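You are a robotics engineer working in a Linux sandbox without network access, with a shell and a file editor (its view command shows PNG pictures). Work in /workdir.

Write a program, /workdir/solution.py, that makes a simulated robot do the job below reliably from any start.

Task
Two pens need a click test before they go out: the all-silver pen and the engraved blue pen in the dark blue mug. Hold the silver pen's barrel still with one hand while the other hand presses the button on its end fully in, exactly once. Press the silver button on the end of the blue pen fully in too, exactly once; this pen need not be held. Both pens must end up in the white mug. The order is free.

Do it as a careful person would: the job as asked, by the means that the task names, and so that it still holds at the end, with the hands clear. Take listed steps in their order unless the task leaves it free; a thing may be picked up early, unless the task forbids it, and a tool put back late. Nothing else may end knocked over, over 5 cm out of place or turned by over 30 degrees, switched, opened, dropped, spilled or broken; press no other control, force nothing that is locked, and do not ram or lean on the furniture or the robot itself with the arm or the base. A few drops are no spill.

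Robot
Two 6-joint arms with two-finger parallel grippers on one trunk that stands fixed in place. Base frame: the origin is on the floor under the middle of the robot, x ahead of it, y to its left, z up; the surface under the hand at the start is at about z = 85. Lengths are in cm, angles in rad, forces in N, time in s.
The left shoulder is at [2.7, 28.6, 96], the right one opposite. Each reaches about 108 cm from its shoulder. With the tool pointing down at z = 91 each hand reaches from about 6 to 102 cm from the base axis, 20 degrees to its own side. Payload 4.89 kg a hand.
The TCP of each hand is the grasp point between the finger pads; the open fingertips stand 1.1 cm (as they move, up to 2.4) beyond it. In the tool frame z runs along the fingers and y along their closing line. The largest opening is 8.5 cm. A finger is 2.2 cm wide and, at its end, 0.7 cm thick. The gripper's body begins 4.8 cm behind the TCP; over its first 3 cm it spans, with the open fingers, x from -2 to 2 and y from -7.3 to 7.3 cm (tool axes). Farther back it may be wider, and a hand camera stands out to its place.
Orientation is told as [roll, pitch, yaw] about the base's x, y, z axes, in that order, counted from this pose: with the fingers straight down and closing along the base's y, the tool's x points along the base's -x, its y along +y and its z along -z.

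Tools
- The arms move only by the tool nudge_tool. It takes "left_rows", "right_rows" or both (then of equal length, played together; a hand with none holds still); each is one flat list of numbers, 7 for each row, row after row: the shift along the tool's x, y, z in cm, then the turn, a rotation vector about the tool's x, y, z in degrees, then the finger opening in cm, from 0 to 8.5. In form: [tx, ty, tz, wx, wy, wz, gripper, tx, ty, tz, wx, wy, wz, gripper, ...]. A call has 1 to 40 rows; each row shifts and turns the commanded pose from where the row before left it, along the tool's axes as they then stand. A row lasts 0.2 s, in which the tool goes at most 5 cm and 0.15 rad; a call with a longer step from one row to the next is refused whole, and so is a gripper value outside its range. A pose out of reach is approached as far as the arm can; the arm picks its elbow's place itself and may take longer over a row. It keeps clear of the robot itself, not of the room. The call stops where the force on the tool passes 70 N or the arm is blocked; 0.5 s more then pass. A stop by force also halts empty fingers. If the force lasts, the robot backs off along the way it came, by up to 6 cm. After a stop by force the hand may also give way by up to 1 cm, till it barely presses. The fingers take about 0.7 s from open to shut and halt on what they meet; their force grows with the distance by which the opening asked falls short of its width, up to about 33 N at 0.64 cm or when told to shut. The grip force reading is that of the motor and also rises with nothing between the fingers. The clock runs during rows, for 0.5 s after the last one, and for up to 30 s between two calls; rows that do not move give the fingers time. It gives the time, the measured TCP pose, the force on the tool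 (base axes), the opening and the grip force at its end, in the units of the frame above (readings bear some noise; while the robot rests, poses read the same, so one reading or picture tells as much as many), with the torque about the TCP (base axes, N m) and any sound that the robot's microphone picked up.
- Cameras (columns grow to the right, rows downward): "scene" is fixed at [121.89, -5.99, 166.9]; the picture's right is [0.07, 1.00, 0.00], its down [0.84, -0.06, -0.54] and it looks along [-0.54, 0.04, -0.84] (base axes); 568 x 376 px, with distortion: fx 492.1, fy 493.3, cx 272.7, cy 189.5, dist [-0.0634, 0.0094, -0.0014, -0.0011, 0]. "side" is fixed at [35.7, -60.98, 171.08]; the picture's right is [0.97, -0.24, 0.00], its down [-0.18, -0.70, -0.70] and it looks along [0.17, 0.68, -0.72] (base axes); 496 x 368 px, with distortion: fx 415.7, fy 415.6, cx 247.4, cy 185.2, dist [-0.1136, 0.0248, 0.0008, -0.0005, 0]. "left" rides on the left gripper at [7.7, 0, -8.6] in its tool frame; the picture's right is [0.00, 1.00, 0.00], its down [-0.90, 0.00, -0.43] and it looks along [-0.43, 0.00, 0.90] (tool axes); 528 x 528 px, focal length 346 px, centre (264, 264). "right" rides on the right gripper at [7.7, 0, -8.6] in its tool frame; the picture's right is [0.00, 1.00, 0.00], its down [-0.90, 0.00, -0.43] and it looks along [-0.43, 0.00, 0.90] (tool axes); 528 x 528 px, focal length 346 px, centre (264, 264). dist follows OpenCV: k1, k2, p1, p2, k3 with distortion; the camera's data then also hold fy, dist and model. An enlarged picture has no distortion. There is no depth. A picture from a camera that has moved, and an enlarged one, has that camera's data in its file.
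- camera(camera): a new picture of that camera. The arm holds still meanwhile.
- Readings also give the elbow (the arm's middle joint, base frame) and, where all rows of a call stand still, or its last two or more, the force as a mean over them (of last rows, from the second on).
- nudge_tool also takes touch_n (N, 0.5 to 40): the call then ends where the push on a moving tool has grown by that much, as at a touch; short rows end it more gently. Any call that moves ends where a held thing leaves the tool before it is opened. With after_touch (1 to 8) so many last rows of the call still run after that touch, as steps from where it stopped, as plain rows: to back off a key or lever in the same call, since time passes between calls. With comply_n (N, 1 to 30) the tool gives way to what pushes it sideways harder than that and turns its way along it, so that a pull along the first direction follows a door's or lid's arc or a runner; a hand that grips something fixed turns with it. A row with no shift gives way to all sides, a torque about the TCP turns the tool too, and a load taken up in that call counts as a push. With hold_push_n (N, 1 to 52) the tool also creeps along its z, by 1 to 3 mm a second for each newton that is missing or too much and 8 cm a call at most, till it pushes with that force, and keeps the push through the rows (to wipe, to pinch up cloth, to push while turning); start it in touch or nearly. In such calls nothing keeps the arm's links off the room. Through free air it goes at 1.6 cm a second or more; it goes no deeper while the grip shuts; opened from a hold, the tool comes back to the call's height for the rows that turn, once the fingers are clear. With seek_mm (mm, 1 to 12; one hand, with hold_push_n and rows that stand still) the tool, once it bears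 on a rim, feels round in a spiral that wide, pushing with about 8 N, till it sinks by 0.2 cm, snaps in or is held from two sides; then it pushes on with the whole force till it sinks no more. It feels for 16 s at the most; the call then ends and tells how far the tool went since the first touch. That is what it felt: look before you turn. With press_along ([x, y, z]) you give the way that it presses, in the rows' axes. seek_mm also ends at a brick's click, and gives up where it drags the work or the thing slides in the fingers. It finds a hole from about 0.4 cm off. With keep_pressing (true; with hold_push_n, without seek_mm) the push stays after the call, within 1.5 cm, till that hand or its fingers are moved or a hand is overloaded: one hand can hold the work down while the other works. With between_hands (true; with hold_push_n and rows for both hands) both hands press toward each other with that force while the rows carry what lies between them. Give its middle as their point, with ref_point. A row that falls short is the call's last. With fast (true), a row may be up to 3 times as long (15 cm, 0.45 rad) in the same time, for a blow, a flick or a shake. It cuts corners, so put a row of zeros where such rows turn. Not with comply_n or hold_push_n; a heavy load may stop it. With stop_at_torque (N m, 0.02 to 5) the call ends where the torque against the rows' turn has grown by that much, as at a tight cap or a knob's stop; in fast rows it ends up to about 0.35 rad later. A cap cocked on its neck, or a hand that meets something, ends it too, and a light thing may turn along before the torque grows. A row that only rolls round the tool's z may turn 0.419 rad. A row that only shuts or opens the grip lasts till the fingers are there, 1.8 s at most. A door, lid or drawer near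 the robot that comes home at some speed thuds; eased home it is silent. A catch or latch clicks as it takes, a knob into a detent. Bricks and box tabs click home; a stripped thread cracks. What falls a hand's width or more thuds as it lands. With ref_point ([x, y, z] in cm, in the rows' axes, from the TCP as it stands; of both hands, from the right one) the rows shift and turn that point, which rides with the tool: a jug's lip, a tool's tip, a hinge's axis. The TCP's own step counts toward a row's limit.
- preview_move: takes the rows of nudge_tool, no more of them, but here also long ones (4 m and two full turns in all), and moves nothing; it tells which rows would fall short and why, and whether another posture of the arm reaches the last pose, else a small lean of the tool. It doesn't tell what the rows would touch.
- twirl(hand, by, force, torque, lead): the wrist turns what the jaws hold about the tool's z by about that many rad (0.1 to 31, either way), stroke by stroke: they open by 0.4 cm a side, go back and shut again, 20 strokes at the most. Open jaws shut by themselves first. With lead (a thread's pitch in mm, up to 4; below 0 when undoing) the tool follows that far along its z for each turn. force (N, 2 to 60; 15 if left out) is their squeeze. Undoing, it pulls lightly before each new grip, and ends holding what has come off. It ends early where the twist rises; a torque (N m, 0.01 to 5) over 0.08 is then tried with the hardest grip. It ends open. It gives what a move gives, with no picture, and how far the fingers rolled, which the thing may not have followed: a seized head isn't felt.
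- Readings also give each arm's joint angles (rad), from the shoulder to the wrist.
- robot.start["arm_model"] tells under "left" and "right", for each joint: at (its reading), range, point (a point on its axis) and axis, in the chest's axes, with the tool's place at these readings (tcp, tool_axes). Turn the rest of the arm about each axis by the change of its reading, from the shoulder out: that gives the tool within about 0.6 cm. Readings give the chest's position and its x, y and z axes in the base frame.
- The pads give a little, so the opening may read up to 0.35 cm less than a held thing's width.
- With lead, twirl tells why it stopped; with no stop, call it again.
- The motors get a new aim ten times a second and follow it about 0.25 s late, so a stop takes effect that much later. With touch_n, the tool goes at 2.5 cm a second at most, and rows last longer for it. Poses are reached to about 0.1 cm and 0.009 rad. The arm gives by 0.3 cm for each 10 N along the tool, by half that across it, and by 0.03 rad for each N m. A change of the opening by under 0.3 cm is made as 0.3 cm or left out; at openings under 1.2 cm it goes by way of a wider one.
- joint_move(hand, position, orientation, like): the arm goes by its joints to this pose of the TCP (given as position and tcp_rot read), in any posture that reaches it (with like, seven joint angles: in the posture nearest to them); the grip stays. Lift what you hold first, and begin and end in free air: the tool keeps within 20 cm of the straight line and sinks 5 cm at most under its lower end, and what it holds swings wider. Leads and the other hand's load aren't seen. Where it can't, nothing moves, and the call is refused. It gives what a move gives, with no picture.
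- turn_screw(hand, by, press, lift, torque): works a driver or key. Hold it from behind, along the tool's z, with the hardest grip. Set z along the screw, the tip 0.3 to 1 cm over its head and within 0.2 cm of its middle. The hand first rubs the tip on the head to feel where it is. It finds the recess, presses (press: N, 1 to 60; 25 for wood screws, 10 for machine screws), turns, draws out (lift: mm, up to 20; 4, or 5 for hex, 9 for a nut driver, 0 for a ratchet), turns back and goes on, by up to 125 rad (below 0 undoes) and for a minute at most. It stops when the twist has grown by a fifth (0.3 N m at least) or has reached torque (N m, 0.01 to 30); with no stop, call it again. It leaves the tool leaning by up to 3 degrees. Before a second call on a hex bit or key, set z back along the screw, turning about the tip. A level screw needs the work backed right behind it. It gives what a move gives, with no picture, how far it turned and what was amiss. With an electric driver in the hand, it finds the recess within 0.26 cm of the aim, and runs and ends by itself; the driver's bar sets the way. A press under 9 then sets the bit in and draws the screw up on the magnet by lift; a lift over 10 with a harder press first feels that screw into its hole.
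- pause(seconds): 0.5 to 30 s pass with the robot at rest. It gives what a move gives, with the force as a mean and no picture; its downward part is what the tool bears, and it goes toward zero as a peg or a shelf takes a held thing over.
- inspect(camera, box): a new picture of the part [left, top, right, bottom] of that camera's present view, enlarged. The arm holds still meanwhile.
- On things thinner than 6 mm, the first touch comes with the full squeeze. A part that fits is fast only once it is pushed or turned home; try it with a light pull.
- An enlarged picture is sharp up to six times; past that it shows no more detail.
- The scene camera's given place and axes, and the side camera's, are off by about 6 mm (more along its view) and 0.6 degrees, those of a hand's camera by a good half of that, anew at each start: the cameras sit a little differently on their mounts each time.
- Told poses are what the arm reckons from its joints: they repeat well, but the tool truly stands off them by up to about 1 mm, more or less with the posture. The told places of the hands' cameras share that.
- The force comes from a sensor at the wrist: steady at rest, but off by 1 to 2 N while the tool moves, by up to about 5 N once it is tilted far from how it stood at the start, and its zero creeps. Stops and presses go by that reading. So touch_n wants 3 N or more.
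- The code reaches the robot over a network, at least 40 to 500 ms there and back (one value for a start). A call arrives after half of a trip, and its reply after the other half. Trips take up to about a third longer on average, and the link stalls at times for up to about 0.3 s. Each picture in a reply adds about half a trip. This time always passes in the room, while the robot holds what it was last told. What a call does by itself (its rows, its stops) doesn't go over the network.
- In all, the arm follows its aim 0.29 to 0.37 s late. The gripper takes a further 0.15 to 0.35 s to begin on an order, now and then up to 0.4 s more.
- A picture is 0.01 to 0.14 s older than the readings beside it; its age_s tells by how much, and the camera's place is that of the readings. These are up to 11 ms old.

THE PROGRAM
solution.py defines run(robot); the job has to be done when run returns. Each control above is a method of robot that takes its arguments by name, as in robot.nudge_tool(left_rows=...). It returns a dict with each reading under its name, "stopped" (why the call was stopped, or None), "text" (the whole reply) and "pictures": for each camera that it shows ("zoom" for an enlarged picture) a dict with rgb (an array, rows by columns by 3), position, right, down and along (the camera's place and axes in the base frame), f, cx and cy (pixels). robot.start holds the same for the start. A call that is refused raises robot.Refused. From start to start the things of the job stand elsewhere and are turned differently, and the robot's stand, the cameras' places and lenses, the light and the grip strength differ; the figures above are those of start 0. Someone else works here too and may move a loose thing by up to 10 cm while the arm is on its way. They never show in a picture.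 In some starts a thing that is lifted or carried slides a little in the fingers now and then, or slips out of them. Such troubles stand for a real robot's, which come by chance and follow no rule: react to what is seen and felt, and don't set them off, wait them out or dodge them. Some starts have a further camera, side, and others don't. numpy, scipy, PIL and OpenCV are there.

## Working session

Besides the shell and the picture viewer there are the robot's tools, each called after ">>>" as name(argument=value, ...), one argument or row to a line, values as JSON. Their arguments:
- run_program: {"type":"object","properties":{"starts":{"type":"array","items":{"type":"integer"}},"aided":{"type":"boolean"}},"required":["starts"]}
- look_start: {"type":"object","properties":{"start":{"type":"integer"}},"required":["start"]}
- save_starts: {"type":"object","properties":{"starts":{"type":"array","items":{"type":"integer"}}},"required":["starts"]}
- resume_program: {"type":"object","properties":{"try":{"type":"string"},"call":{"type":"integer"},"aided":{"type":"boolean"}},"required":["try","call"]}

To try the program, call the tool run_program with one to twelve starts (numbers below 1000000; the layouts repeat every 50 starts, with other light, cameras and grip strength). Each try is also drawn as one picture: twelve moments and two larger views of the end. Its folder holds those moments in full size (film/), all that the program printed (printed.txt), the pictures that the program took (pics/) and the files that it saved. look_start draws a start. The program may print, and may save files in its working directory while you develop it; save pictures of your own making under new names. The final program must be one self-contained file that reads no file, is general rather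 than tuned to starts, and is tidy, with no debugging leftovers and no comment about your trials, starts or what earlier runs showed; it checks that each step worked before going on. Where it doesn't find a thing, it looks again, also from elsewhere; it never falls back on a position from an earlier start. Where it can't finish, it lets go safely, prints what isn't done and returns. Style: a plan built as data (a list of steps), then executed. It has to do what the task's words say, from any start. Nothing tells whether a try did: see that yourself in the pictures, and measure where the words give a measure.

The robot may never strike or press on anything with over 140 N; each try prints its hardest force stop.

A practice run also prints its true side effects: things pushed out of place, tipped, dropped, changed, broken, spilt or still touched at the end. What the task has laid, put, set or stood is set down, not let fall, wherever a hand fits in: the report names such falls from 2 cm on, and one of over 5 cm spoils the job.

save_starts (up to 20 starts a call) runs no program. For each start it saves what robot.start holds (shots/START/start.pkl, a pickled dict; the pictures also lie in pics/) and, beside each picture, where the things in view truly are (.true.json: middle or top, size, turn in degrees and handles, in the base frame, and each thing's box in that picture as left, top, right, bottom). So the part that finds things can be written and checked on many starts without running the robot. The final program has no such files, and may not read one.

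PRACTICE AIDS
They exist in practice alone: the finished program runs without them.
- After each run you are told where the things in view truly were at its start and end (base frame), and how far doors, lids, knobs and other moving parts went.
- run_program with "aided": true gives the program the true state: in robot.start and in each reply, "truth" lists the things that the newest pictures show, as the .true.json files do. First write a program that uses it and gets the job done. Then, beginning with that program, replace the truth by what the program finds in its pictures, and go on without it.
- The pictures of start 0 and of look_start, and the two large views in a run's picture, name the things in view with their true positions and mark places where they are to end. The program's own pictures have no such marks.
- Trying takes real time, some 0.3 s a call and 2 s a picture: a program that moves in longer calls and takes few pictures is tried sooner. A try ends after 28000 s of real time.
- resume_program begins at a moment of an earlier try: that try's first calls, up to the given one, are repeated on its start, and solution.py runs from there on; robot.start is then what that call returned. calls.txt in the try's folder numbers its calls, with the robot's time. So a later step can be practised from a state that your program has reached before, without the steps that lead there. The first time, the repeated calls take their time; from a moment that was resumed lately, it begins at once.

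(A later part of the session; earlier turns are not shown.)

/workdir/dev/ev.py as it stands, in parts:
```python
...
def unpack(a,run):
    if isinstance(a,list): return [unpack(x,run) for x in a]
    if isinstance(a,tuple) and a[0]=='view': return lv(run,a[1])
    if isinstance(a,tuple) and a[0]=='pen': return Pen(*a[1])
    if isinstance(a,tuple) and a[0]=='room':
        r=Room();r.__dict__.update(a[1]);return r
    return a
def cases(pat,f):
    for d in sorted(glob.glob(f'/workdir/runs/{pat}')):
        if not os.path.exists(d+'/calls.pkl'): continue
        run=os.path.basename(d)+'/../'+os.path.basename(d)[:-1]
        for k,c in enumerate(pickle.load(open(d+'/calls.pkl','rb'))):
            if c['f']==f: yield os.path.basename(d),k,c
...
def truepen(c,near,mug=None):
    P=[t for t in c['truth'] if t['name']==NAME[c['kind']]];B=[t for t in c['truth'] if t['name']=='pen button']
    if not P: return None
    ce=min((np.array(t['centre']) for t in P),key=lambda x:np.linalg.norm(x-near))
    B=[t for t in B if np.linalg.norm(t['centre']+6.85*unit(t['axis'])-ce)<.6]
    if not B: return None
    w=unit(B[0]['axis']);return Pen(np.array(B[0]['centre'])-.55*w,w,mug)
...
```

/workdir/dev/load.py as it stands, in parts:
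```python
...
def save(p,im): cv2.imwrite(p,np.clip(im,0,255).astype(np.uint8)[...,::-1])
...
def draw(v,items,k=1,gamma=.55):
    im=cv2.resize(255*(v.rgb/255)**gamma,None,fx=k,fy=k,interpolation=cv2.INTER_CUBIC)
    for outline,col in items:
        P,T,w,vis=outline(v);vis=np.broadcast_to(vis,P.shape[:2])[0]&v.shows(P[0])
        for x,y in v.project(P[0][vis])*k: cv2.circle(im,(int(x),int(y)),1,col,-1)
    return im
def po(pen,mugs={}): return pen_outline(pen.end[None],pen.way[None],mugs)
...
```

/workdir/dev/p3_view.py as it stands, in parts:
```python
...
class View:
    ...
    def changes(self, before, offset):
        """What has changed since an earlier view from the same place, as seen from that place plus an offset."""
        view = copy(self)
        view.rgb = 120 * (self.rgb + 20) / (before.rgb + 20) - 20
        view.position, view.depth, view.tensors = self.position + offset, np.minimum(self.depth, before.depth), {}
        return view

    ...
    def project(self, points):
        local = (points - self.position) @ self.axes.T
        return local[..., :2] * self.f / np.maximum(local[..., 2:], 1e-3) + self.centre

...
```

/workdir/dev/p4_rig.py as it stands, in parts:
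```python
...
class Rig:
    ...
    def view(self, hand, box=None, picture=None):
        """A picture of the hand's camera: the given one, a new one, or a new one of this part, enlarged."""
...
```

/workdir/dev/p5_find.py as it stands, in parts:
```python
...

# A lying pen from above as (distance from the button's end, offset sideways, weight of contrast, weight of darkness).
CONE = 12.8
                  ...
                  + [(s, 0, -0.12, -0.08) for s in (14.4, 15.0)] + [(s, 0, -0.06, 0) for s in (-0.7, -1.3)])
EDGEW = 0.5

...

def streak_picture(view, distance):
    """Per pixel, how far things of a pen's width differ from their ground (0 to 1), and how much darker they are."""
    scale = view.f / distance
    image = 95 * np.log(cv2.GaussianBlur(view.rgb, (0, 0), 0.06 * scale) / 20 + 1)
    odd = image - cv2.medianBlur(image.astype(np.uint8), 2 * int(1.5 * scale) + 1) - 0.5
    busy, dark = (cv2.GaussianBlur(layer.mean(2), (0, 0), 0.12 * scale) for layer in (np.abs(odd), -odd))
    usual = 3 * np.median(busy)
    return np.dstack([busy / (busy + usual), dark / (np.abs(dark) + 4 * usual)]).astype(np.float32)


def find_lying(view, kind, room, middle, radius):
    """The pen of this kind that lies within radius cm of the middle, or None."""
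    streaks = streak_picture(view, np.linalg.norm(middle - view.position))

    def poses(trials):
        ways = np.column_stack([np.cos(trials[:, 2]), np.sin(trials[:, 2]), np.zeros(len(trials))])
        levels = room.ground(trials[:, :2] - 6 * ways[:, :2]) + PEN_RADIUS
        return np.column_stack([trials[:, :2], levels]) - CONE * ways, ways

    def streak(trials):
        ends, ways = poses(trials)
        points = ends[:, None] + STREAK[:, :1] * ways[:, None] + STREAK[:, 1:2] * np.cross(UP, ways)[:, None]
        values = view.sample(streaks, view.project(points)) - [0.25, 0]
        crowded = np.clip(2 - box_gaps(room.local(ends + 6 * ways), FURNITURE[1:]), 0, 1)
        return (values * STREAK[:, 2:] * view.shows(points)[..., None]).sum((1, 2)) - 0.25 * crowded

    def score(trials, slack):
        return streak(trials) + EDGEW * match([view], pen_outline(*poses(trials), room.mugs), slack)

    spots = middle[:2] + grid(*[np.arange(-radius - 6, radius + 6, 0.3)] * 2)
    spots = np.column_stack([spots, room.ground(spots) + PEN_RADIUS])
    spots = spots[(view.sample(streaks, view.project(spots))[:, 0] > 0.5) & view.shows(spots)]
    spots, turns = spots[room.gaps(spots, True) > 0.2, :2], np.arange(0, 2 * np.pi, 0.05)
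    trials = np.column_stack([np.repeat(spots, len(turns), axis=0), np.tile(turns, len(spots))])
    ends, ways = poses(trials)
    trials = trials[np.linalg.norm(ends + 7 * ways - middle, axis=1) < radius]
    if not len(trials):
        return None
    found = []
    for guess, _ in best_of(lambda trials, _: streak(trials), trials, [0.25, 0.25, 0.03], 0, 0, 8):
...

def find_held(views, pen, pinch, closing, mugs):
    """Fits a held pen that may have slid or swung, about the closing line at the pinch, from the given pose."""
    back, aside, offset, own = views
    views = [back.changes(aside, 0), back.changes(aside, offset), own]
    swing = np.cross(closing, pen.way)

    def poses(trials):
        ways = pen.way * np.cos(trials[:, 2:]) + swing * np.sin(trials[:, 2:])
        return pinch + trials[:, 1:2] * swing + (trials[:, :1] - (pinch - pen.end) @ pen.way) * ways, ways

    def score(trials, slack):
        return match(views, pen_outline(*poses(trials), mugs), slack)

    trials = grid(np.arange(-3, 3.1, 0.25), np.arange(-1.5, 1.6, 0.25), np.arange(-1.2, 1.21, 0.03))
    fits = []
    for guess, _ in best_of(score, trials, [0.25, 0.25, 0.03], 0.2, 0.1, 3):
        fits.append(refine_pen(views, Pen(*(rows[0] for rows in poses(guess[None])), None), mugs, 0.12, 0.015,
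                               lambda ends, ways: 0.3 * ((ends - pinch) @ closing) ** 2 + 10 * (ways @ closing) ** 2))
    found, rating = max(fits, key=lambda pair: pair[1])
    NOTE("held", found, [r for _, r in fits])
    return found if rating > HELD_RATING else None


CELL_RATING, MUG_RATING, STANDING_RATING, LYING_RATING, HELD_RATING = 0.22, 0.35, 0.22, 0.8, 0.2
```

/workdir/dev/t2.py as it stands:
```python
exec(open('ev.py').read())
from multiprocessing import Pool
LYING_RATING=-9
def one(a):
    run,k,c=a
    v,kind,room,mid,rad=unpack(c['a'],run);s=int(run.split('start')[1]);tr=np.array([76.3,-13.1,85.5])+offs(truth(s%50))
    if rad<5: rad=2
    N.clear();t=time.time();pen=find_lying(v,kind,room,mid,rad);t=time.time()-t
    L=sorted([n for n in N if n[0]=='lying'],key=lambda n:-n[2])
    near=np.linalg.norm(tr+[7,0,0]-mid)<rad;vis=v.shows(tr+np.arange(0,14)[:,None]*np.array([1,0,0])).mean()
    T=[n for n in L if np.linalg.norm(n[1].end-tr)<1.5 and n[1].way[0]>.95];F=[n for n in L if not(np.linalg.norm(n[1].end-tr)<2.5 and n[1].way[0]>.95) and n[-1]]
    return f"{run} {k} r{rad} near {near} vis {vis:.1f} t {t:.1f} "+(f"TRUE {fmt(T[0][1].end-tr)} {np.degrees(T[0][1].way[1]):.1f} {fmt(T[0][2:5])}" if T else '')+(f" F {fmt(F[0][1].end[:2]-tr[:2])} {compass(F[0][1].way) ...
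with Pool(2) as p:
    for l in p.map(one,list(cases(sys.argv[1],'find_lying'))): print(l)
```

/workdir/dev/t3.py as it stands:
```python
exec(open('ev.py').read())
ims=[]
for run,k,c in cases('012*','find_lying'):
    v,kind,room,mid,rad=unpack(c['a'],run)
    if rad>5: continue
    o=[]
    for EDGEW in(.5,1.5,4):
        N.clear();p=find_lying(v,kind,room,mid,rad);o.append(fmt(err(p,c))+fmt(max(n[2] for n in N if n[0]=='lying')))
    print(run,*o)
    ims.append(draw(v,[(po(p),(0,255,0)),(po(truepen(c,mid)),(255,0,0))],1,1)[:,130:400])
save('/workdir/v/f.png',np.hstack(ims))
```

View /workdir/v/f.png

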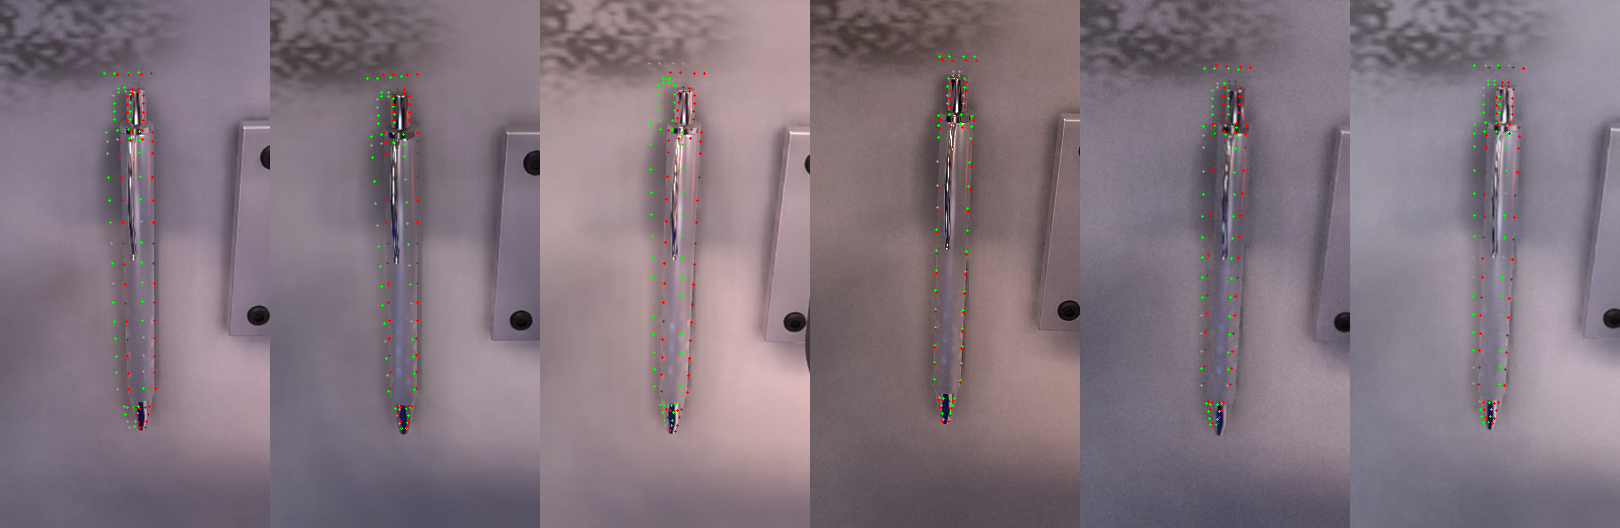

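```bash
cd /workdir/dev; python - <<'E'
s=open('p5_find.py').read()
a=s.index('# A lying pen from above');b=s.index('EDGEW = 0.5')
s=s[:a]+'''# A lying pen from above as (distance from the button's end, offset sideways, weights of contrast, darkness, glint).
CONE = 12.8
STREAK = np.array([(s, side, 1 / 40, 0, 0) for s in np.arange(1.5, 12.5, 0.55) for side in (-0.25, 0.25)]
                  + [(s, side, -1 / 30, 0, 0) for s in np.arange(0.5, 14, 1.0) for side in (-1.4, 1.4)]
                  + [(s, side, 0.015, 0, 0.07) for s in (0.15, 0.5, 0.85) for side in (-0.13, 0.13)]
                  + [(s, side, 0, 0, -0.08) for s in (0.3, 0.7) for side in (-0.55, 0.55)]
                  + [(s, 0, 0.04, 0.12, 0.05) for s in (12.5, 12.85, 13.2)]
                  + [(s, 0, -0.12, -0.08, 0) for s in (14.4, 15.0)] + [(s, 0, -0.06, 0, -0.1) for s in (-0.4, -1.2)])
'''+s[b:]
a=s.index('def streak_picture');b=s.index('def find_lying')
s=s[:a]+'''def streak_picture(view, distance):
    """Per pixel, how much things of a pen's width differ from their ground, are darker than it, and glint."""
    scale = view.f / distance
    image = 95 * np.log(cv2.GaussianBlur(view.rgb, (0, 0), 0.04 * scale) / 20 + 1)
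    odd = image - cv2.medianBlur(image.astype(np.uint8), 2 * int(1.5 * scale) + 1) - 0.5
    fine = image - cv2.GaussianBlur(image, (0, 0), 0.15 * scale)
    busy, dark, glint = (cv2.GaussianBlur(layer.mean(2), (0, 0), 0.12 * scale)
                         for layer in (np.abs(odd), -odd, np.abs(fine)))
    usual = 3 * np.median(busy)
    return np.dstack([busy / (busy + usual) - 0.25, dark / (np.abs(dark) + 4 * usual), glint / (glint + 10)])


'''+s[b:]
s=s.replace("view.project(points)) - [0.25, 0]","view.project(points))").replace("view.project(spots))[:, 0] > 0.5)","view.project(spots))[:, 0] > 0.25)")
open('p5_find.py','w').write(s)
E
sed -i 's/if rad>5: continue/pass/' t3.py; python t3.py;  python t2.py '011*' | grep -v 't 0.. $' | cut -c1-150
```

```text
012_start1 [0.02, 0.04, 0.86]1.344 [0.01, 0.02, 0.92]1.552 [0.01, 0.02, 0.92]2.076
012_start1 [-0.06, 0.06, 0.67]1.152 [-0.07, 0.06, 0.66]1.456 [-0.07, 0.06, 0.65]2.213
012_start10 [-0.02, 0.1, 0.22]1.385 [-0.0, 0.12, 0.32]1.625 [-0.0, 0.12, 0.27]2.224
012_start10 [0.1, 0.04, 0.06]1.226 [0.08, 0.04, 0.14]1.479 [0.08, 0.04, 0.14]2.107
012_start11 [-0.06, 0.12, 0.32]1.225 [-0.06, 0.12, 0.31]1.405 [0.05, 0.33, 1.81]1.931
012_start11 [0.15, 0.09, 0.05]1.124 [-0.05, 0.03, 0.23]1.410 [-0.05, 0.03, 0.1]2.111
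012_start12 [0.14, 0.03, 0.28]1.325 [0.13, 0.06, 0.42]1.508 [-0.01, 0.03, 0.23]1.994
012_start12 [-0.03, 0.04, 0.06]1.140 [-0.11, 0.05, 0.11]1.422 [-0.11, 0.07, 0.43]2.144
012_start3 [-0.02, 0.03, 0.38]1.179 [-0.03, 0.05, 0.55]1.365 [-0.06, 0.08, 0.6]1.854
012_start3 [0.32, 0.1, 0.28]1.041 [0.03, 0.07, 0.59]1.255 [0.03, 0.07, 0.63]1.911
012_start9 [0.07, 0.06, 0.72]1.249 [0.07, 0.06, 0.69]1.476 [0.08, 0.06, 0.7]2.038
012_start9 [0.02, 0.03, 0.23]1.119 [0.01, 0.03, 0.22]1.398 [0.01, 0.03, 0.21]2.102
011_start1 4 r15 near True vis 1.0 t 3.4 TRUE [0.04, -0.06, 0.0] -0.6 [1.329,1.078,1.180] F [13.96, -0.18] -179 [0.802,0.876,-1.174]
011_start1 5 r2 near False vis 0.0 t 1.5 
011_start1 6 r15 near False vis 1.0 t 2.9  F [-2.97, -2.19] 28 [0.755,0.603,1.407]
011_start1 7 r2 near False vis 0.0 t 1.5 
011_start1 8 r15 near False vis 1.0 t 2.5  F [-2.99, -2.24] 29 [0.797,0.651,1.375]
011_start1 9 r2 near False vis 0.0 t 1.8  F [-8.86, -8.95] 91 [0.297,0.221,-0.138]
011_start1 10 r15 near False vis 1.0 t 3.1 TRUE [0.01, -0.28, 0.0] -0.4 [1.175,0.960,0.910] F [-2.81, -2.25] 29 [0.799,0.656,1.263]
011_start1 11 r2 near False vis 0.0 t 1.5 
011_start10 4 r15 near True vis 1.0 t 2.9 TRUE [-0.09, 0.04, 0.0] -0.2 [1.388,1.131,1.239] F [-2.58, -2.5] 32 [0.825,0.652,1.121]
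011_start10 5 r2 near False vis 0.2 t 1.5 
011_start10 6 r15 near True vis 0.7 t 2.5 TRUE [1.11, 0.0, 0.0] -7.2 [0.928,0.754,0.689] F [-3.23, -7.34] 64 [0.748,0.659,0.685]
011_start10 7 r15 near False vis 0.5 t 2.0  F [7.97, -10.84] 121 [0.680,0.556,1.178]
011_start10 8 r15 near False vis 0.1 t 1.9  F [-12.5, -11.22] -112 [0.416,0.577,-1.463]
011_start11 4 r15 near True vis 1.0 t 3.1 TRUE [-0.04, 0.02, 0.0] -0.4 [1.304,1.068,0.956] F [13.88, -0.06] -178 [0.841,0.913,-0.948]
011_start11 5 r2 near False vis 0.1 t 1.6 
011_start11 6 r15 near True vis 0.5 t 3.3  F [9.36, -6.51] 123 [0.892,0.825,1.472]
011_start11 7 r2 near False vis 0.0 t 1.5 
011_start11 8 r15 near False vis 0.6 t 3.0  F [-3.6, -7.16] 62 [0.795,0.687,0.867]
011_start11 9 r15 near False vis 0.5 t 2.1  F [-3.63, -2.14] -44 [0.603,0.509,0.526]
011_start11 10 r2 near False vis 0.0 t 1.6  F [-8.8, 1.19] -94 [0.334,0.233,0.084]
011_start12 4 r15 near True vis 1.0 t 3.1 TRUE [0.12, 0.0, 0.0] -0.3 [1.324,1.088,1.206] F [-2.44, -2.53] 32 [0.797,0.613,1.068]
011_start12 5 r2 near False vis 0.1 t 1.6 
011_start12 6 r15 near True vis 0.7 t 2.8 TRUE [-0.13, 0.18, 0.0] 0.2 [1.008,0.823,0.756] F [-2.87, -1.86] 29 [0.764,0.608,1.431]
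011_start12 7 r2 near False vis 0.1 t 1.5  F [-6.15, 1.53] -90 [0.594,0.487,-0.128]
011_start12 8 r15 near True vis 1.0 t 2.7 TRUE [-0.01, 0.22, 0.0] 0.2 [1.224,0.999,1.020] F [14.22, 0.35] -177 [0.827,0.900,-0.845]
011_start12 9 r2 near False vis 0.3 t 1.5  F [-6.12, -3.71] 90 [0.482,0.376,-0.006]
011_start12 10 r15 near True vis 1.0 t 2.8 TRUE [0.01, -0.08, 0.0] -0.1 [1.282,1.047,1.121] F [13.88, -0.08] 180 [0.829,0.926,-1.166]
011_start3 4 r15 near True vis 1.0 t 2.5 TRUE [-0.04, 0.03, 0.0] -0.5 [1.141,0.896,1.056] F [13.88, -0.04] -178 [0.693,0.779,-1.087]
011_start3 5 r2 near False vis 0.2 t 1.5  F [-6.1, 7.88] -90 [0.566,0.392,0.280]
011_start3 6 r15 near True vis 1.0 t 2.6 TRUE [0.1, -0.05, 0.0] -0.2 [0.997,0.823,1.008] F [-2.67, -2.15] 30 [0.712,0.572,0.932]
011_start3 7 r2 near False vis 0.0 t 1.6  F [-6.08, -18.78] 90 [0.762,0.706,-0.145]
011_start3 8 r15 near False vis 0.6 t 2.6  F [2.92, 2.16] -131 [0.696,0.593,0.839]
011_start3 9 r15 near False vis 0.3 t 2.1  F [-3.32, -2.75] -55 [0.373,0.475,-0.707]
011_start9 4 r15 near True vis 1.0 t 3.0 TRUE [-0.01, -0.05, 0.0] -0.7 [1.232,0.962,1.098] F [13.86, -0.2] -178 [0.759,0.842,-1.088]
011_start9 5 r2 near False vis 0.0 t 1.6 
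011_start9 6 r15 near False vis 0.8 t 2.5  F [-3.41, -7.14] 63 [0.734,0.618,0.749]
011_start9 7 r15 near False vis 0.4 t 1.9  F [6.12, -13.3] 135 [0.469,0.416,0.109]
011_start9 8 r15 near False vis 0.4 t 2.0  F [-4.42, -2.53] -44 [0.584,0.555,0.074]
```

```bash
cd /workdir/dev; sed -i 's/^EDGEW = 0.5/EDGEW = 1.0/; s/= 0.22, 0.35, 0.22, 0.8, 0.2/= 0.22, 0.35, 0.22, 0.95, 0.15/' p5_find.py; python t2.py '011*' | grep -v 't 0.. $' | grep -o "TRUE.*\] F\|F .*" | awk '{print $1,$(NF-($1=="TRUE"))}' | sort | tr '\n' ' ' | sed 's/,[^ ]*//g'
```

```text
F [0.391 F [0.394 F [0.412 F [0.422 F [0.508 F [0.601 F [0.647 F [0.675 F [0.678 F [0.703 F [0.739 F [0.742 F [0.757 F [0.795 F [0.810 F [0.818 F [0.897 TRUE [1.000 TRUE [1.033 TRUE [1.075 TRUE [1.243 TRUE [1.253 TRUE [1.306 TRUE [1.352 TRUE [1.377 TRUE [1.397 TRUE [1.409 TRUE [1.431 TRUE [1.504 
```

>>> run_program(
  starts=[1,9,11,12],
  aided=true,
)

```text
start 1: the program ran to its end; ended at 394 s after 181 calls; force stops 0; side effects: none; picture: runs/013_start1/film.png
truly, at the start (base frame, cm): blank ballpoint pen middle [73.7, -8.2, 85.7], turned 90.0 degrees; pen button middle [66.8, -8.1, 85.5], slid to -0.0 (shut 0.0, open 0.5); mug middle [31.5, 4.7, 89.7], turned 124.0 degrees; pen button middle [87.1, 6.5, 97.0], slid to -0.0 (shut 0.0, open 0.5); engraved ballpoint pen middle [85.1, 9.3, 91.1], turned 31.0 degrees; narrow hinged door middle [52.9, -44.9, 132.1], turned to 125.0 degrees (shut 0.0, open 127.0); side hatch middle [84.9, 24.3, 133.6], slid to 28.9 (shut 0.0, open 28.9)
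truly, at the end (base frame, cm): blank ballpoint pen middle [33.2, 2.1, 91.2], turned -7.0 degrees; pen button middle [37.1, 3.0, 96.8], slid to -0.0 (shut 0.0, open 0.5); mug middle [31.7, 4.6, 89.7], turned 121.0 degrees; pen button middle [37.0, 3.9, 96.6], slid to -0.0 (shut 0.0, open 0.5); engraved ballpoint pen middle [32.9, 3.3, 91.1], turned 58.0 degrees; narrow hinged door middle [52.9, -44.9, 132.1], turned to 125.0 degrees (shut 0.0, open 127.0); blank ballpoint pen middle [59.9, 40.4, 86.2], turned 90.0 degrees
truly, parts that move: pen button slides from 0 (shut) to 5 (open) mm: -0 at the start, -0 to 5 on the way, -0 at the end; narrow hinged door turns from 0 (shut) to 127 (open) degrees: 125 at the start, 125 to 125 on the way, 125 at the end; side hatch slides from 0 (shut) to 289 (open) mm: 289 at the start, 289 to 289 on the way, 289 at the end; emergency stop slides from 0 (shut) to 8 (open) mm: 0 at the start, 0 to 0 on the way, 0 at the end; start button slides from 0 (shut) to 5 (open) mm: -0 at the start, -0 to -0 on the way, -0 at the end
clicks 2 cpu 41 []

start 9: the program ran to its end; ended at 218 s after 106 calls; force stops 0; side effects: blank silver is still touched; picture: runs/013_start9/film.png
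truly, at the start (base frame, cm): blank ballpoint pen middle [88.7, -23.1, 85.7], turned 90.0 degrees; mug middle [50.7, -33.9, 89.7], turned 119.0 degrees; engraved ballpoint pen middle [100.1, -5.7, 91.1], turned 31.0 degrees; narrow hinged door middle [67.9, -59.9, 132.1], turned to 125.0 degrees (shut 0.0, open 127.0)
truly, at the end (base frame, cm): blank ballpoint pen middle [88.7, -23.1, 92.7], turned 91.0 degrees; pen button middle [81.8, -23.0, 92.5], slid to -0.0 (shut 0.0, open 0.5); mug middle [50.7, -33.9, 89.7], turned 119.0 degrees; engraved ballpoint pen middle [52.4, -35.7, 91.1], turned 73.0 degrees; mug middle [98.0, -4.9, 90.2], turned -88.0 degrees; aluminium name plate middle [88.5, 19.5, 85.1], turned -2.0 degrees
truly, parts that move: narrow hinged door turns from 0 (shut) to 127 (open) degrees: 125 at the start, 125 to 125 on the way, 125 at the end; side hatch slides from 0 (shut) to 289 (open) mm: 289 at the start, 289 to 289 on the way, 289 at the end; pen button slides from 0 (shut) to 5 (open) mm: -0 at the start, -0 to 5 on the way, -0 at the end; emergency stop slides from 0 (shut) to 8 (open) mm: 0 at the start, 0 to 0 on the way, 0 at the end; start button slides from 0 (shut) to 5 (open) mm: -0 at the start, -0 to -0 on the way, -0 at the end
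clicks 1 cpu 39 ['click the silver pen: no clear way for the right arm', 'click the silver pen: no clear way for the right arm', 'click the silver pen: no clear way for the right arm', 'click the silver pen: no clear way for the right arm', 'Not done: click the silver pen']

start 11: the program ran to its end; ended at 331 s after 153 calls; force stops 0; side effects: blank silver is still touched; picture: runs/013_start11/film.png
truly, at the start (base frame, cm): blank ballpoint pen middle [83.7, -18.1, 85.7], turned 90.0 degrees; mug middle [41.9, -20.3, 89.7], turned -97.0 degrees; pen button middle [97.1, -3.4, 97.0], slid to -0.0 (shut 0.0, open 0.5); engraved ballpoint pen middle [95.1, -0.7, 91.1], turned 31.0 degrees; narrow hinged door middle [62.9, -54.9, 132.1], turned to 125.0 degrees (shut 0.0, open 127.0)
truly, at the end (base frame, cm): blank ballpoint pen middle [40.4, -15.4, 108.0], turned 75.0 degrees; pen button middle [40.2, -14.3, 114.7], slid to -0.0 (shut 0.0, open 0.5); mug middle [41.9, -20.3, 89.7], turned -97.0 degrees; pen button middle [42.4, -14.1, 96.6], slid to -0.0 (shut 0.0, open 0.5); engraved ballpoint pen middle [42.1, -18.0, 90.9], turned -18.0 degrees
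truly, parts that move: pen button slides from 0 (shut) to 5 (open) mm: -0 at the start, -0 to 5 on the way, -0 at the end; narrow hinged door turns from 0 (shut) to 127 (open) degrees: 125 at the start, 125 to 125 on the way, 125 at the end; side hatch slides from 0 (shut) to 289 (open) mm: 289 at the start, 289 to 289 on the way, 289 at the end; start button slides from 0 (shut) to 5 (open) mm: -0 at the start, -0 to -0 on the way, -0 at the end
clicks 2 cpu 34 ['put the silver pen in the white mug: no clear pose for the right arm', 'put the silver pen in the white mug: no clear pose for the right arm', 'put the silver pen in the white mug: no clear pose for the right arm', 'put the silver pen in the white mug: no clear pose for the right arm', 'Not done: put the silver pen in the white mug']

start 12: the program ran to its end; ended at 372 s after 182 calls; force stops 0; side effects: none; picture: runs/013_start12/film.png
truly, at the start (base frame, cm): blank ballpoint pen middle [83.7, -18.2, 85.7], turned 90.0 degrees; pen button middle [76.8, -18.1, 85.5], slid to -0.0 (shut 0.0, open 0.5); mug middle [40.2, -9.9, 89.7], turned -110.0 degrees; engraved ballpoint pen middle [95.1, -0.7, 91.1], turned 31.0 degrees; narrow hinged door middle [62.9, -54.9, 132.1], turned to 125.0 degrees (shut 0.0, open 127.0)
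truly, at the end (base frame, cm): blank ballpoint pen middle [39.7, -6.6, 91.4], turned 41.0 degrees; pen button middle [42.2, -4.0, 97.2], slid to -0.0 (shut 0.0, open 0.5); mug middle [40.1, -9.8, 89.7], turned -111.0 degrees; pen button middle [43.0, -4.3, 96.6], slid to -0.0 (shut 0.0, open 0.5); engraved ballpoint pen middle [41.1, -8.0, 91.1], turned 75.0 degrees; narrow hinged door middle [62.9, -54.9, 132.1], turned to 125.0 degrees (shut 0.0, open 127.0)
truly, parts that move: pen button slides from 0 (shut) to 5 (open) mm: -0 at the start, -0 to 5 on the way, -0 at the end; narrow hinged door turns from 0 (shut) to 127 (open) degrees: 125 at the start, 125 to 125 on the way, 125 at the end; side hatch slides from 0 (shut) to 289 (open) mm: 289 at the start, 289 to 289 on the way, 289 at the end; start button slides from 0 (shut) to 5 (open) mm: -0 at the start, -0 to -0 on the way, -0 at the end
clicks 2 cpu 39 ['put the silver pen in the white mug: stopped in row 22 (right hand): the force on the tool changed by as much as was asked; the commanded pose now lie', 'put the silver pen in the white mug: the blue pen is not to be seen in the white mug']
```

```bash
cd /workdir/runs; for s in 1 9 11 12; do echo == $s; grep -h -A1 "^held" 013_start$s/log.txt | grep -v '^--' | cut -c1-140; done; sed -n '/STEP put the silver/,$p' 013_start12/log.txt | cut -c1-170 | grep -v "^kind" | head -70
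```

```text
== 1
held Pen([39.54, 3.47, 115.56],[-0.258, 0.026, -0.966],None) [0.285,0.236,0.233]
   TRUTH blue centre err [0.23, 0.16, 0.21] button err [-0.1, -0.22, 0.33] along -0.282 tilt err 2.363
held Pen([44.75, 3.92, 105.9],[0.478, -0.811, -0.336],None) [0.292,0.293,0.293]
   TRUTH silver centre err [0.09, 0.12, -0.28] button err [0.11, -0.02, -0.08] along 0.100 tilt err 0.487
held Pen([42.95, 1.2, 114.7],[-0.348, 0.058, -0.936],None) [0.292,0.293,0.293]
   TRUTH silver centre err [0.18, 0.13, -0.02] button err [0.06, 0.03, -0.01] along -0.006 tilt err 0.470
== 9
held Pen([57.08, -31.16, 115.37],[-0.169, -0.17, -0.971],None) [0.290,0.156,0.160]
   TRUTH blue centre err [0.02, 0.19, 0.38] button err [-0.22, -0.25, 0.43] along -0.325 tilt err 2.176
== 11
held Pen([44.86, -12.22, 115.03],[-0.077, -0.288, -0.955],None) [0.292,0.209,0.154]
   TRUTH blue centre err [-0.11, 0.15, -0.04] button err [-0.08, -0.08, 0.0] along 0.026 tilt err 0.404
held Pen([54.58, 3.93, 106.08],[0.452, -0.839, -0.304],None) [0.200,0.168,0.140]
   TRUTH silver centre err [-0.18, -0.08, 0.03] button err [-0.08, -0.03, 0.02] along -0.013 tilt err 3.077
held Pen([40.41, -14.88, 113.26],[0.009, -0.869, -0.495],None) [0.102,0.131,0.154]
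   TRUTH silver centre err [0.07, -5.91, 1.6] button err [0.21, -1.06, -1.71] along 1.837 tilt err 52.823
== 12
held Pen([44.93, -2.12, 115.05],[-0.111, -0.233, -0.966],None) [0.361,0.280,0.229]
   TRUTH blue centre err [0.1, 0.35, -0.1] button err [0.06, 0.05, 0.02] along -0.039 tilt err 0.710
held Pen([53.99, 3.84, 105.89],[0.488, -0.804, -0.341],None) [0.303,0.176,0.147]
   TRUTH silver centre err [0.1, 0.09, -0.33] button err [-0.04, -0.1, -0.09] along 0.099 tilt err 1.343
held Pen([45.7, -2.42, 114.76],[-0.145, -0.256, -0.956],None) [0.209,0.235,0.080]
   TRUTH silver centre err [0.22, 0.09, -0.32] button err [-0.08, 0.04, -0.27] along 0.260 tilt err 1.245
held Pen([44.47, 2.12, 114.47],[-0.211, -0.328, -0.921],None) [0.297,0.158,0.124]
   TRUTH silver centre err [0.21, 0.19, -0.35] button err [0.06, 0.04, -0.24] along 0.196 tilt err 0.533
STEP put the silver pen in the white mug
   l t 289.1 [36.05, 24.02, 120.02] F [0.5, -0.1, -0.3] op 0.0 35.2  
   r t 293.9 [44.36, -4.86, 112.83] F [1.4, 0.7, -0.6] op 0.95 43.8  
   l t 295.8 [36.05, 24.01, 120.02] F [0.2, 0.0, 0.4] op 8.51 0.0  
   l t 298.9 [27.61, 1.12, 116.31] F [0.4, 1.4, 1.0] op 8.51 0.0  
   r t 300.7 [42.49, -8.2, 113.96] F [1.3, 0.9, -0.5] op 0.95 43.8  
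   VIEW 28 left [17.97, 5.26, 120.42] [0.7, -0.42, -0.57] f 652
   r t 302.3 [44.3, -4.83, 112.83] F [1.1, 0.2, -0.3] op 0.95 43.9  
   VIEW 29 left [17.97, 5.26, 120.4] [0.7, -0.42, -0.57] f 652
   VIEW 30 right [41.28, -10.09, 122.69] [0.37, 0.65, -0.67] f 807
held Pen([45.7, -2.42, 114.76],[-0.145, -0.256, -0.956],None) [0.209,0.235,0.080]
   TRUTH silver centre err [0.22, 0.09, -0.32] button err [-0.08, 0.04, -0.27] along 0.260 tilt err 1.245
   VIEW 31 left [17.97, 5.26, 120.4] [0.7, -0.42, -0.57] f 346
mug white [40.36, -7.97] 0.546 [204.6699981689453, 192.52000427246094, 190.8000030517578] 79.000
   r t 306.6 [42.77, -0.41, 112.73] F [1.7, 0.4, -0.8] op 0.95 43.8  
   r t 311.6 [40.86, -3.8, 103.69] F [1.0, -0.1, -0.5] op 0.95 43.9 stopped in row 22 (right hand): TOUCH 
   TROUBLE 1 ("stopped in row 22 (right hand): the force on the tool changed by as much as was asked; the commanded pose now lies on the row's line, as far along as the t
   r t 313.8 [42.71, -0.33, 112.72] F [1.0, 0.2, -0.8] op 0.95 43.2  
put the silver pen in the white mug: stopped in row 22 (right hand): the force on the tool changed by as much as was asked; the commanded pose now lies on the row's line,
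STEP put the silver pen in the white mug
   l t 316.7 [35.99, 24.06, 120.0] F [0.5, 0.4, 0.8] op 8.51 0.0  
   r t 317.9 [42.8, -0.38, 112.75] F [0.7, 0.4, -0.3] op 0.95 44.1  
   l t 321.0 [27.47, 1.23, 116.33] F [0.6, 1.4, 1.6] op 8.51 0.0  
   r t 322.5 [44.51, 2.83, 111.04] F [0.9, 0.1, 0.0] op 0.95 44.0  
   VIEW 32 left [17.8, 5.35, 120.4] [0.71, -0.42, -0.57] f 608
   r t 324.4 [42.91, -0.42, 112.8] F [1.2, 0.7, -0.5] op 0.95 43.4  
   VIEW 33 left [17.79, 5.35, 120.4] [0.71, -0.42, -0.57] f 608
   VIEW 34 right [40.57, -4.7, 123.3] [0.32, 0.58, -0.75] f 814
held Pen([44.47, 2.12, 114.47],[-0.211, -0.328, -0.921],None) [0.297,0.158,0.124]
   TRUTH silver centre err [0.21, 0.19, -0.35] button err [0.06, 0.04, -0.24] along 0.196 tilt err 0.533
   VIEW 35 left [17.79, 5.35, 120.4] [0.71, -0.42, -0.57] f 346
mug white [40.37, -7.89] 0.519 [188.2100067138672, 176.7100067138672, 175.69000244140625] 73.000
   r t 328.5 [42.76, -0.29, 112.72] F [1.1, 0.5, 0.0] op 0.95 43.6  
   r t 336.0 [39.23, -6.06, 97.47] F [1.3, 0.2, 0.2] op 0.95 43.6  
   r t 340.1 [39.13, -6.52, 96.45] F [1.0, 0.3, 0.1] op 0.95 43.9 stopped in row 17 (right hand): TOUCH 
   TRUTH silver centre err [0.26, 0.19, -0.3] button err [0.05, -0.03, -0.23] along 0.209 tilt err 0.484
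   r t 341.8 [39.13, -6.53, 96.46] F [0.8, 0.2, -0.2] op 2.35 0.1  
   r t 344.1 [37.55, -9.21, 99.24] F [1.1, 0.8, -0.3] op 2.35 0.1  
   r t 346.1 [36.97, -10.42, 106.76] F [1.0, 0.4, -0.5] op 2.35 0.1  
   r t 353.1 [37.99, -26.93, 119.94] F [0.0, 0.0, 0.4] op 2.35 0.0  
   l t 358.1 [37.68, -1.62, 108.23] F [0.1, 0.5, 0.7] op 8.51 0.0  
   VIEW 36 left [37.74, 6.8, 115.74] [0.1, -0.56, -0.82] f 346
mug white [40.86, -7.92] 0.529 [158.00999450683594, 147.30999755859375, 144.7100067138672] 92.000
   VIEW 37 left [37.74, 6.8, 115.74] [0.1, -0.56, -0.82] f 921
   l t 364.7 [34.3, -6.51, 108.35] F [0.3, 1.8, 0.9] op 8.51 0.1  
   VIEW 38 left [25.92, -7.85, 115.78] [0.58, -0.0, -0.82] f 346
mug white [40.52, -8.11] 0.495 [169.67999267578125, 157.64999389648438, 156.75] 90.000
   VIEW 39 left [25.92, -7.85, 115.78] [0.58, -0.0, -0.82] f 912
refined mug [0.38, 0.18] 0.372
standing blue white Pen([42.61, -3.86, 97.36],[-0.374, -0.342, -0.862],white) 0.358
standing blue white Pen([42.78, -3.98, 97.36],[-0.182, -0.464, -0.867],white) 0.208
standing blue white Pen([42.03, -3.84, 98.0],[0.031, -0.419, -0.907],white) 0.241
standing blue white Pen([41.29, -3.08, 97.7],[-0.123, -0.489, -0.864],white) 0.165
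standing blue white Pen([39.48, -3.79, 97.71],[0.025, -0.481, -0.876],white) 0.189
standing blue white Pen([36.76, -9.07, 97.35],[0.514, -0.06, -0.856],white) 0.189
standing blue white Pen([42.4, -3.36, 98.21],[0.09, -0.433, -0.897],white) 0.155
   TROUBLE 2 ('the blue pen is not to be seen in the white mug',)
put the silver pen in the white mug: the blue pen is not to be seen in the white mug
STEP put the silver pen in the white mug
STEP take the hands clear
   l t 372.1 [36.04, 23.91, 120.01] F [0.5, -0.2, 0.8] op 8.51 0.0  
```

View /workdir/runs/013_start12/film.png

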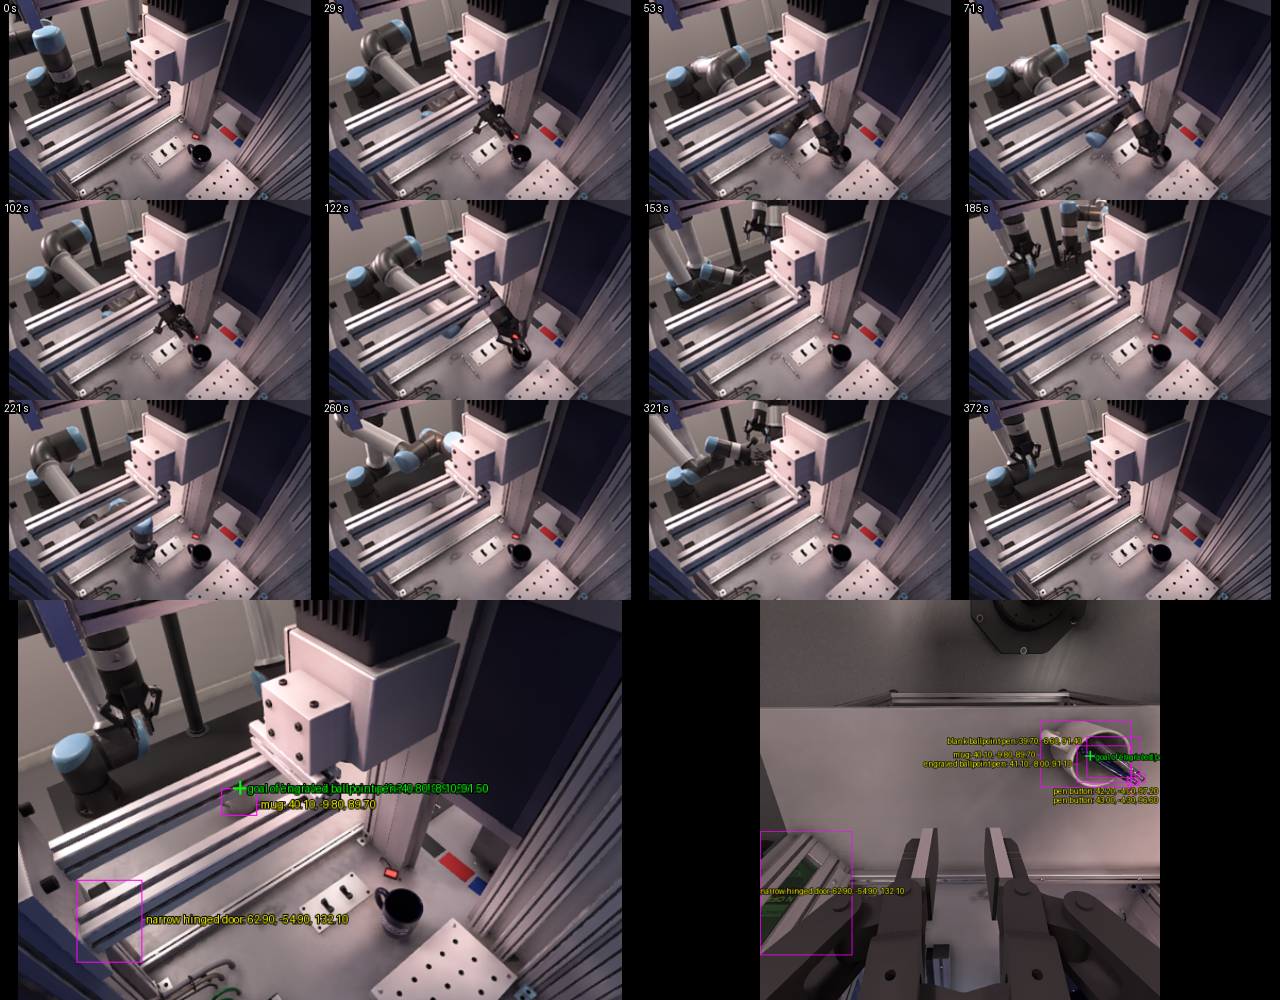

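```bash
cd /workdir/dev; cat > t3.py <<'E'
exec(open('ev.py').read())
ims=[]
for run,k,c in list(cases('013_start1[12]','find_held')):
    if c['kind']!='silver' or len(ims)>=4: continue
    views,pen,pinch,closing,mugs=unpack(c['a'],run)
    tp=truepen(c,pen.at(7));d=views[0].changes(views[1],0)
    ims.append(np.vstack([draw(views[0],[],1),draw(d,[(po(tp),(255,0,0))],1,1)]))
save('/workdir/v/f.png',cv2.resize(np.hstack(ims),None,fx=.85,fy=.85,interpolation=cv2.INTER_AREA))
E
python t3.py
```

```text
(no output)
```

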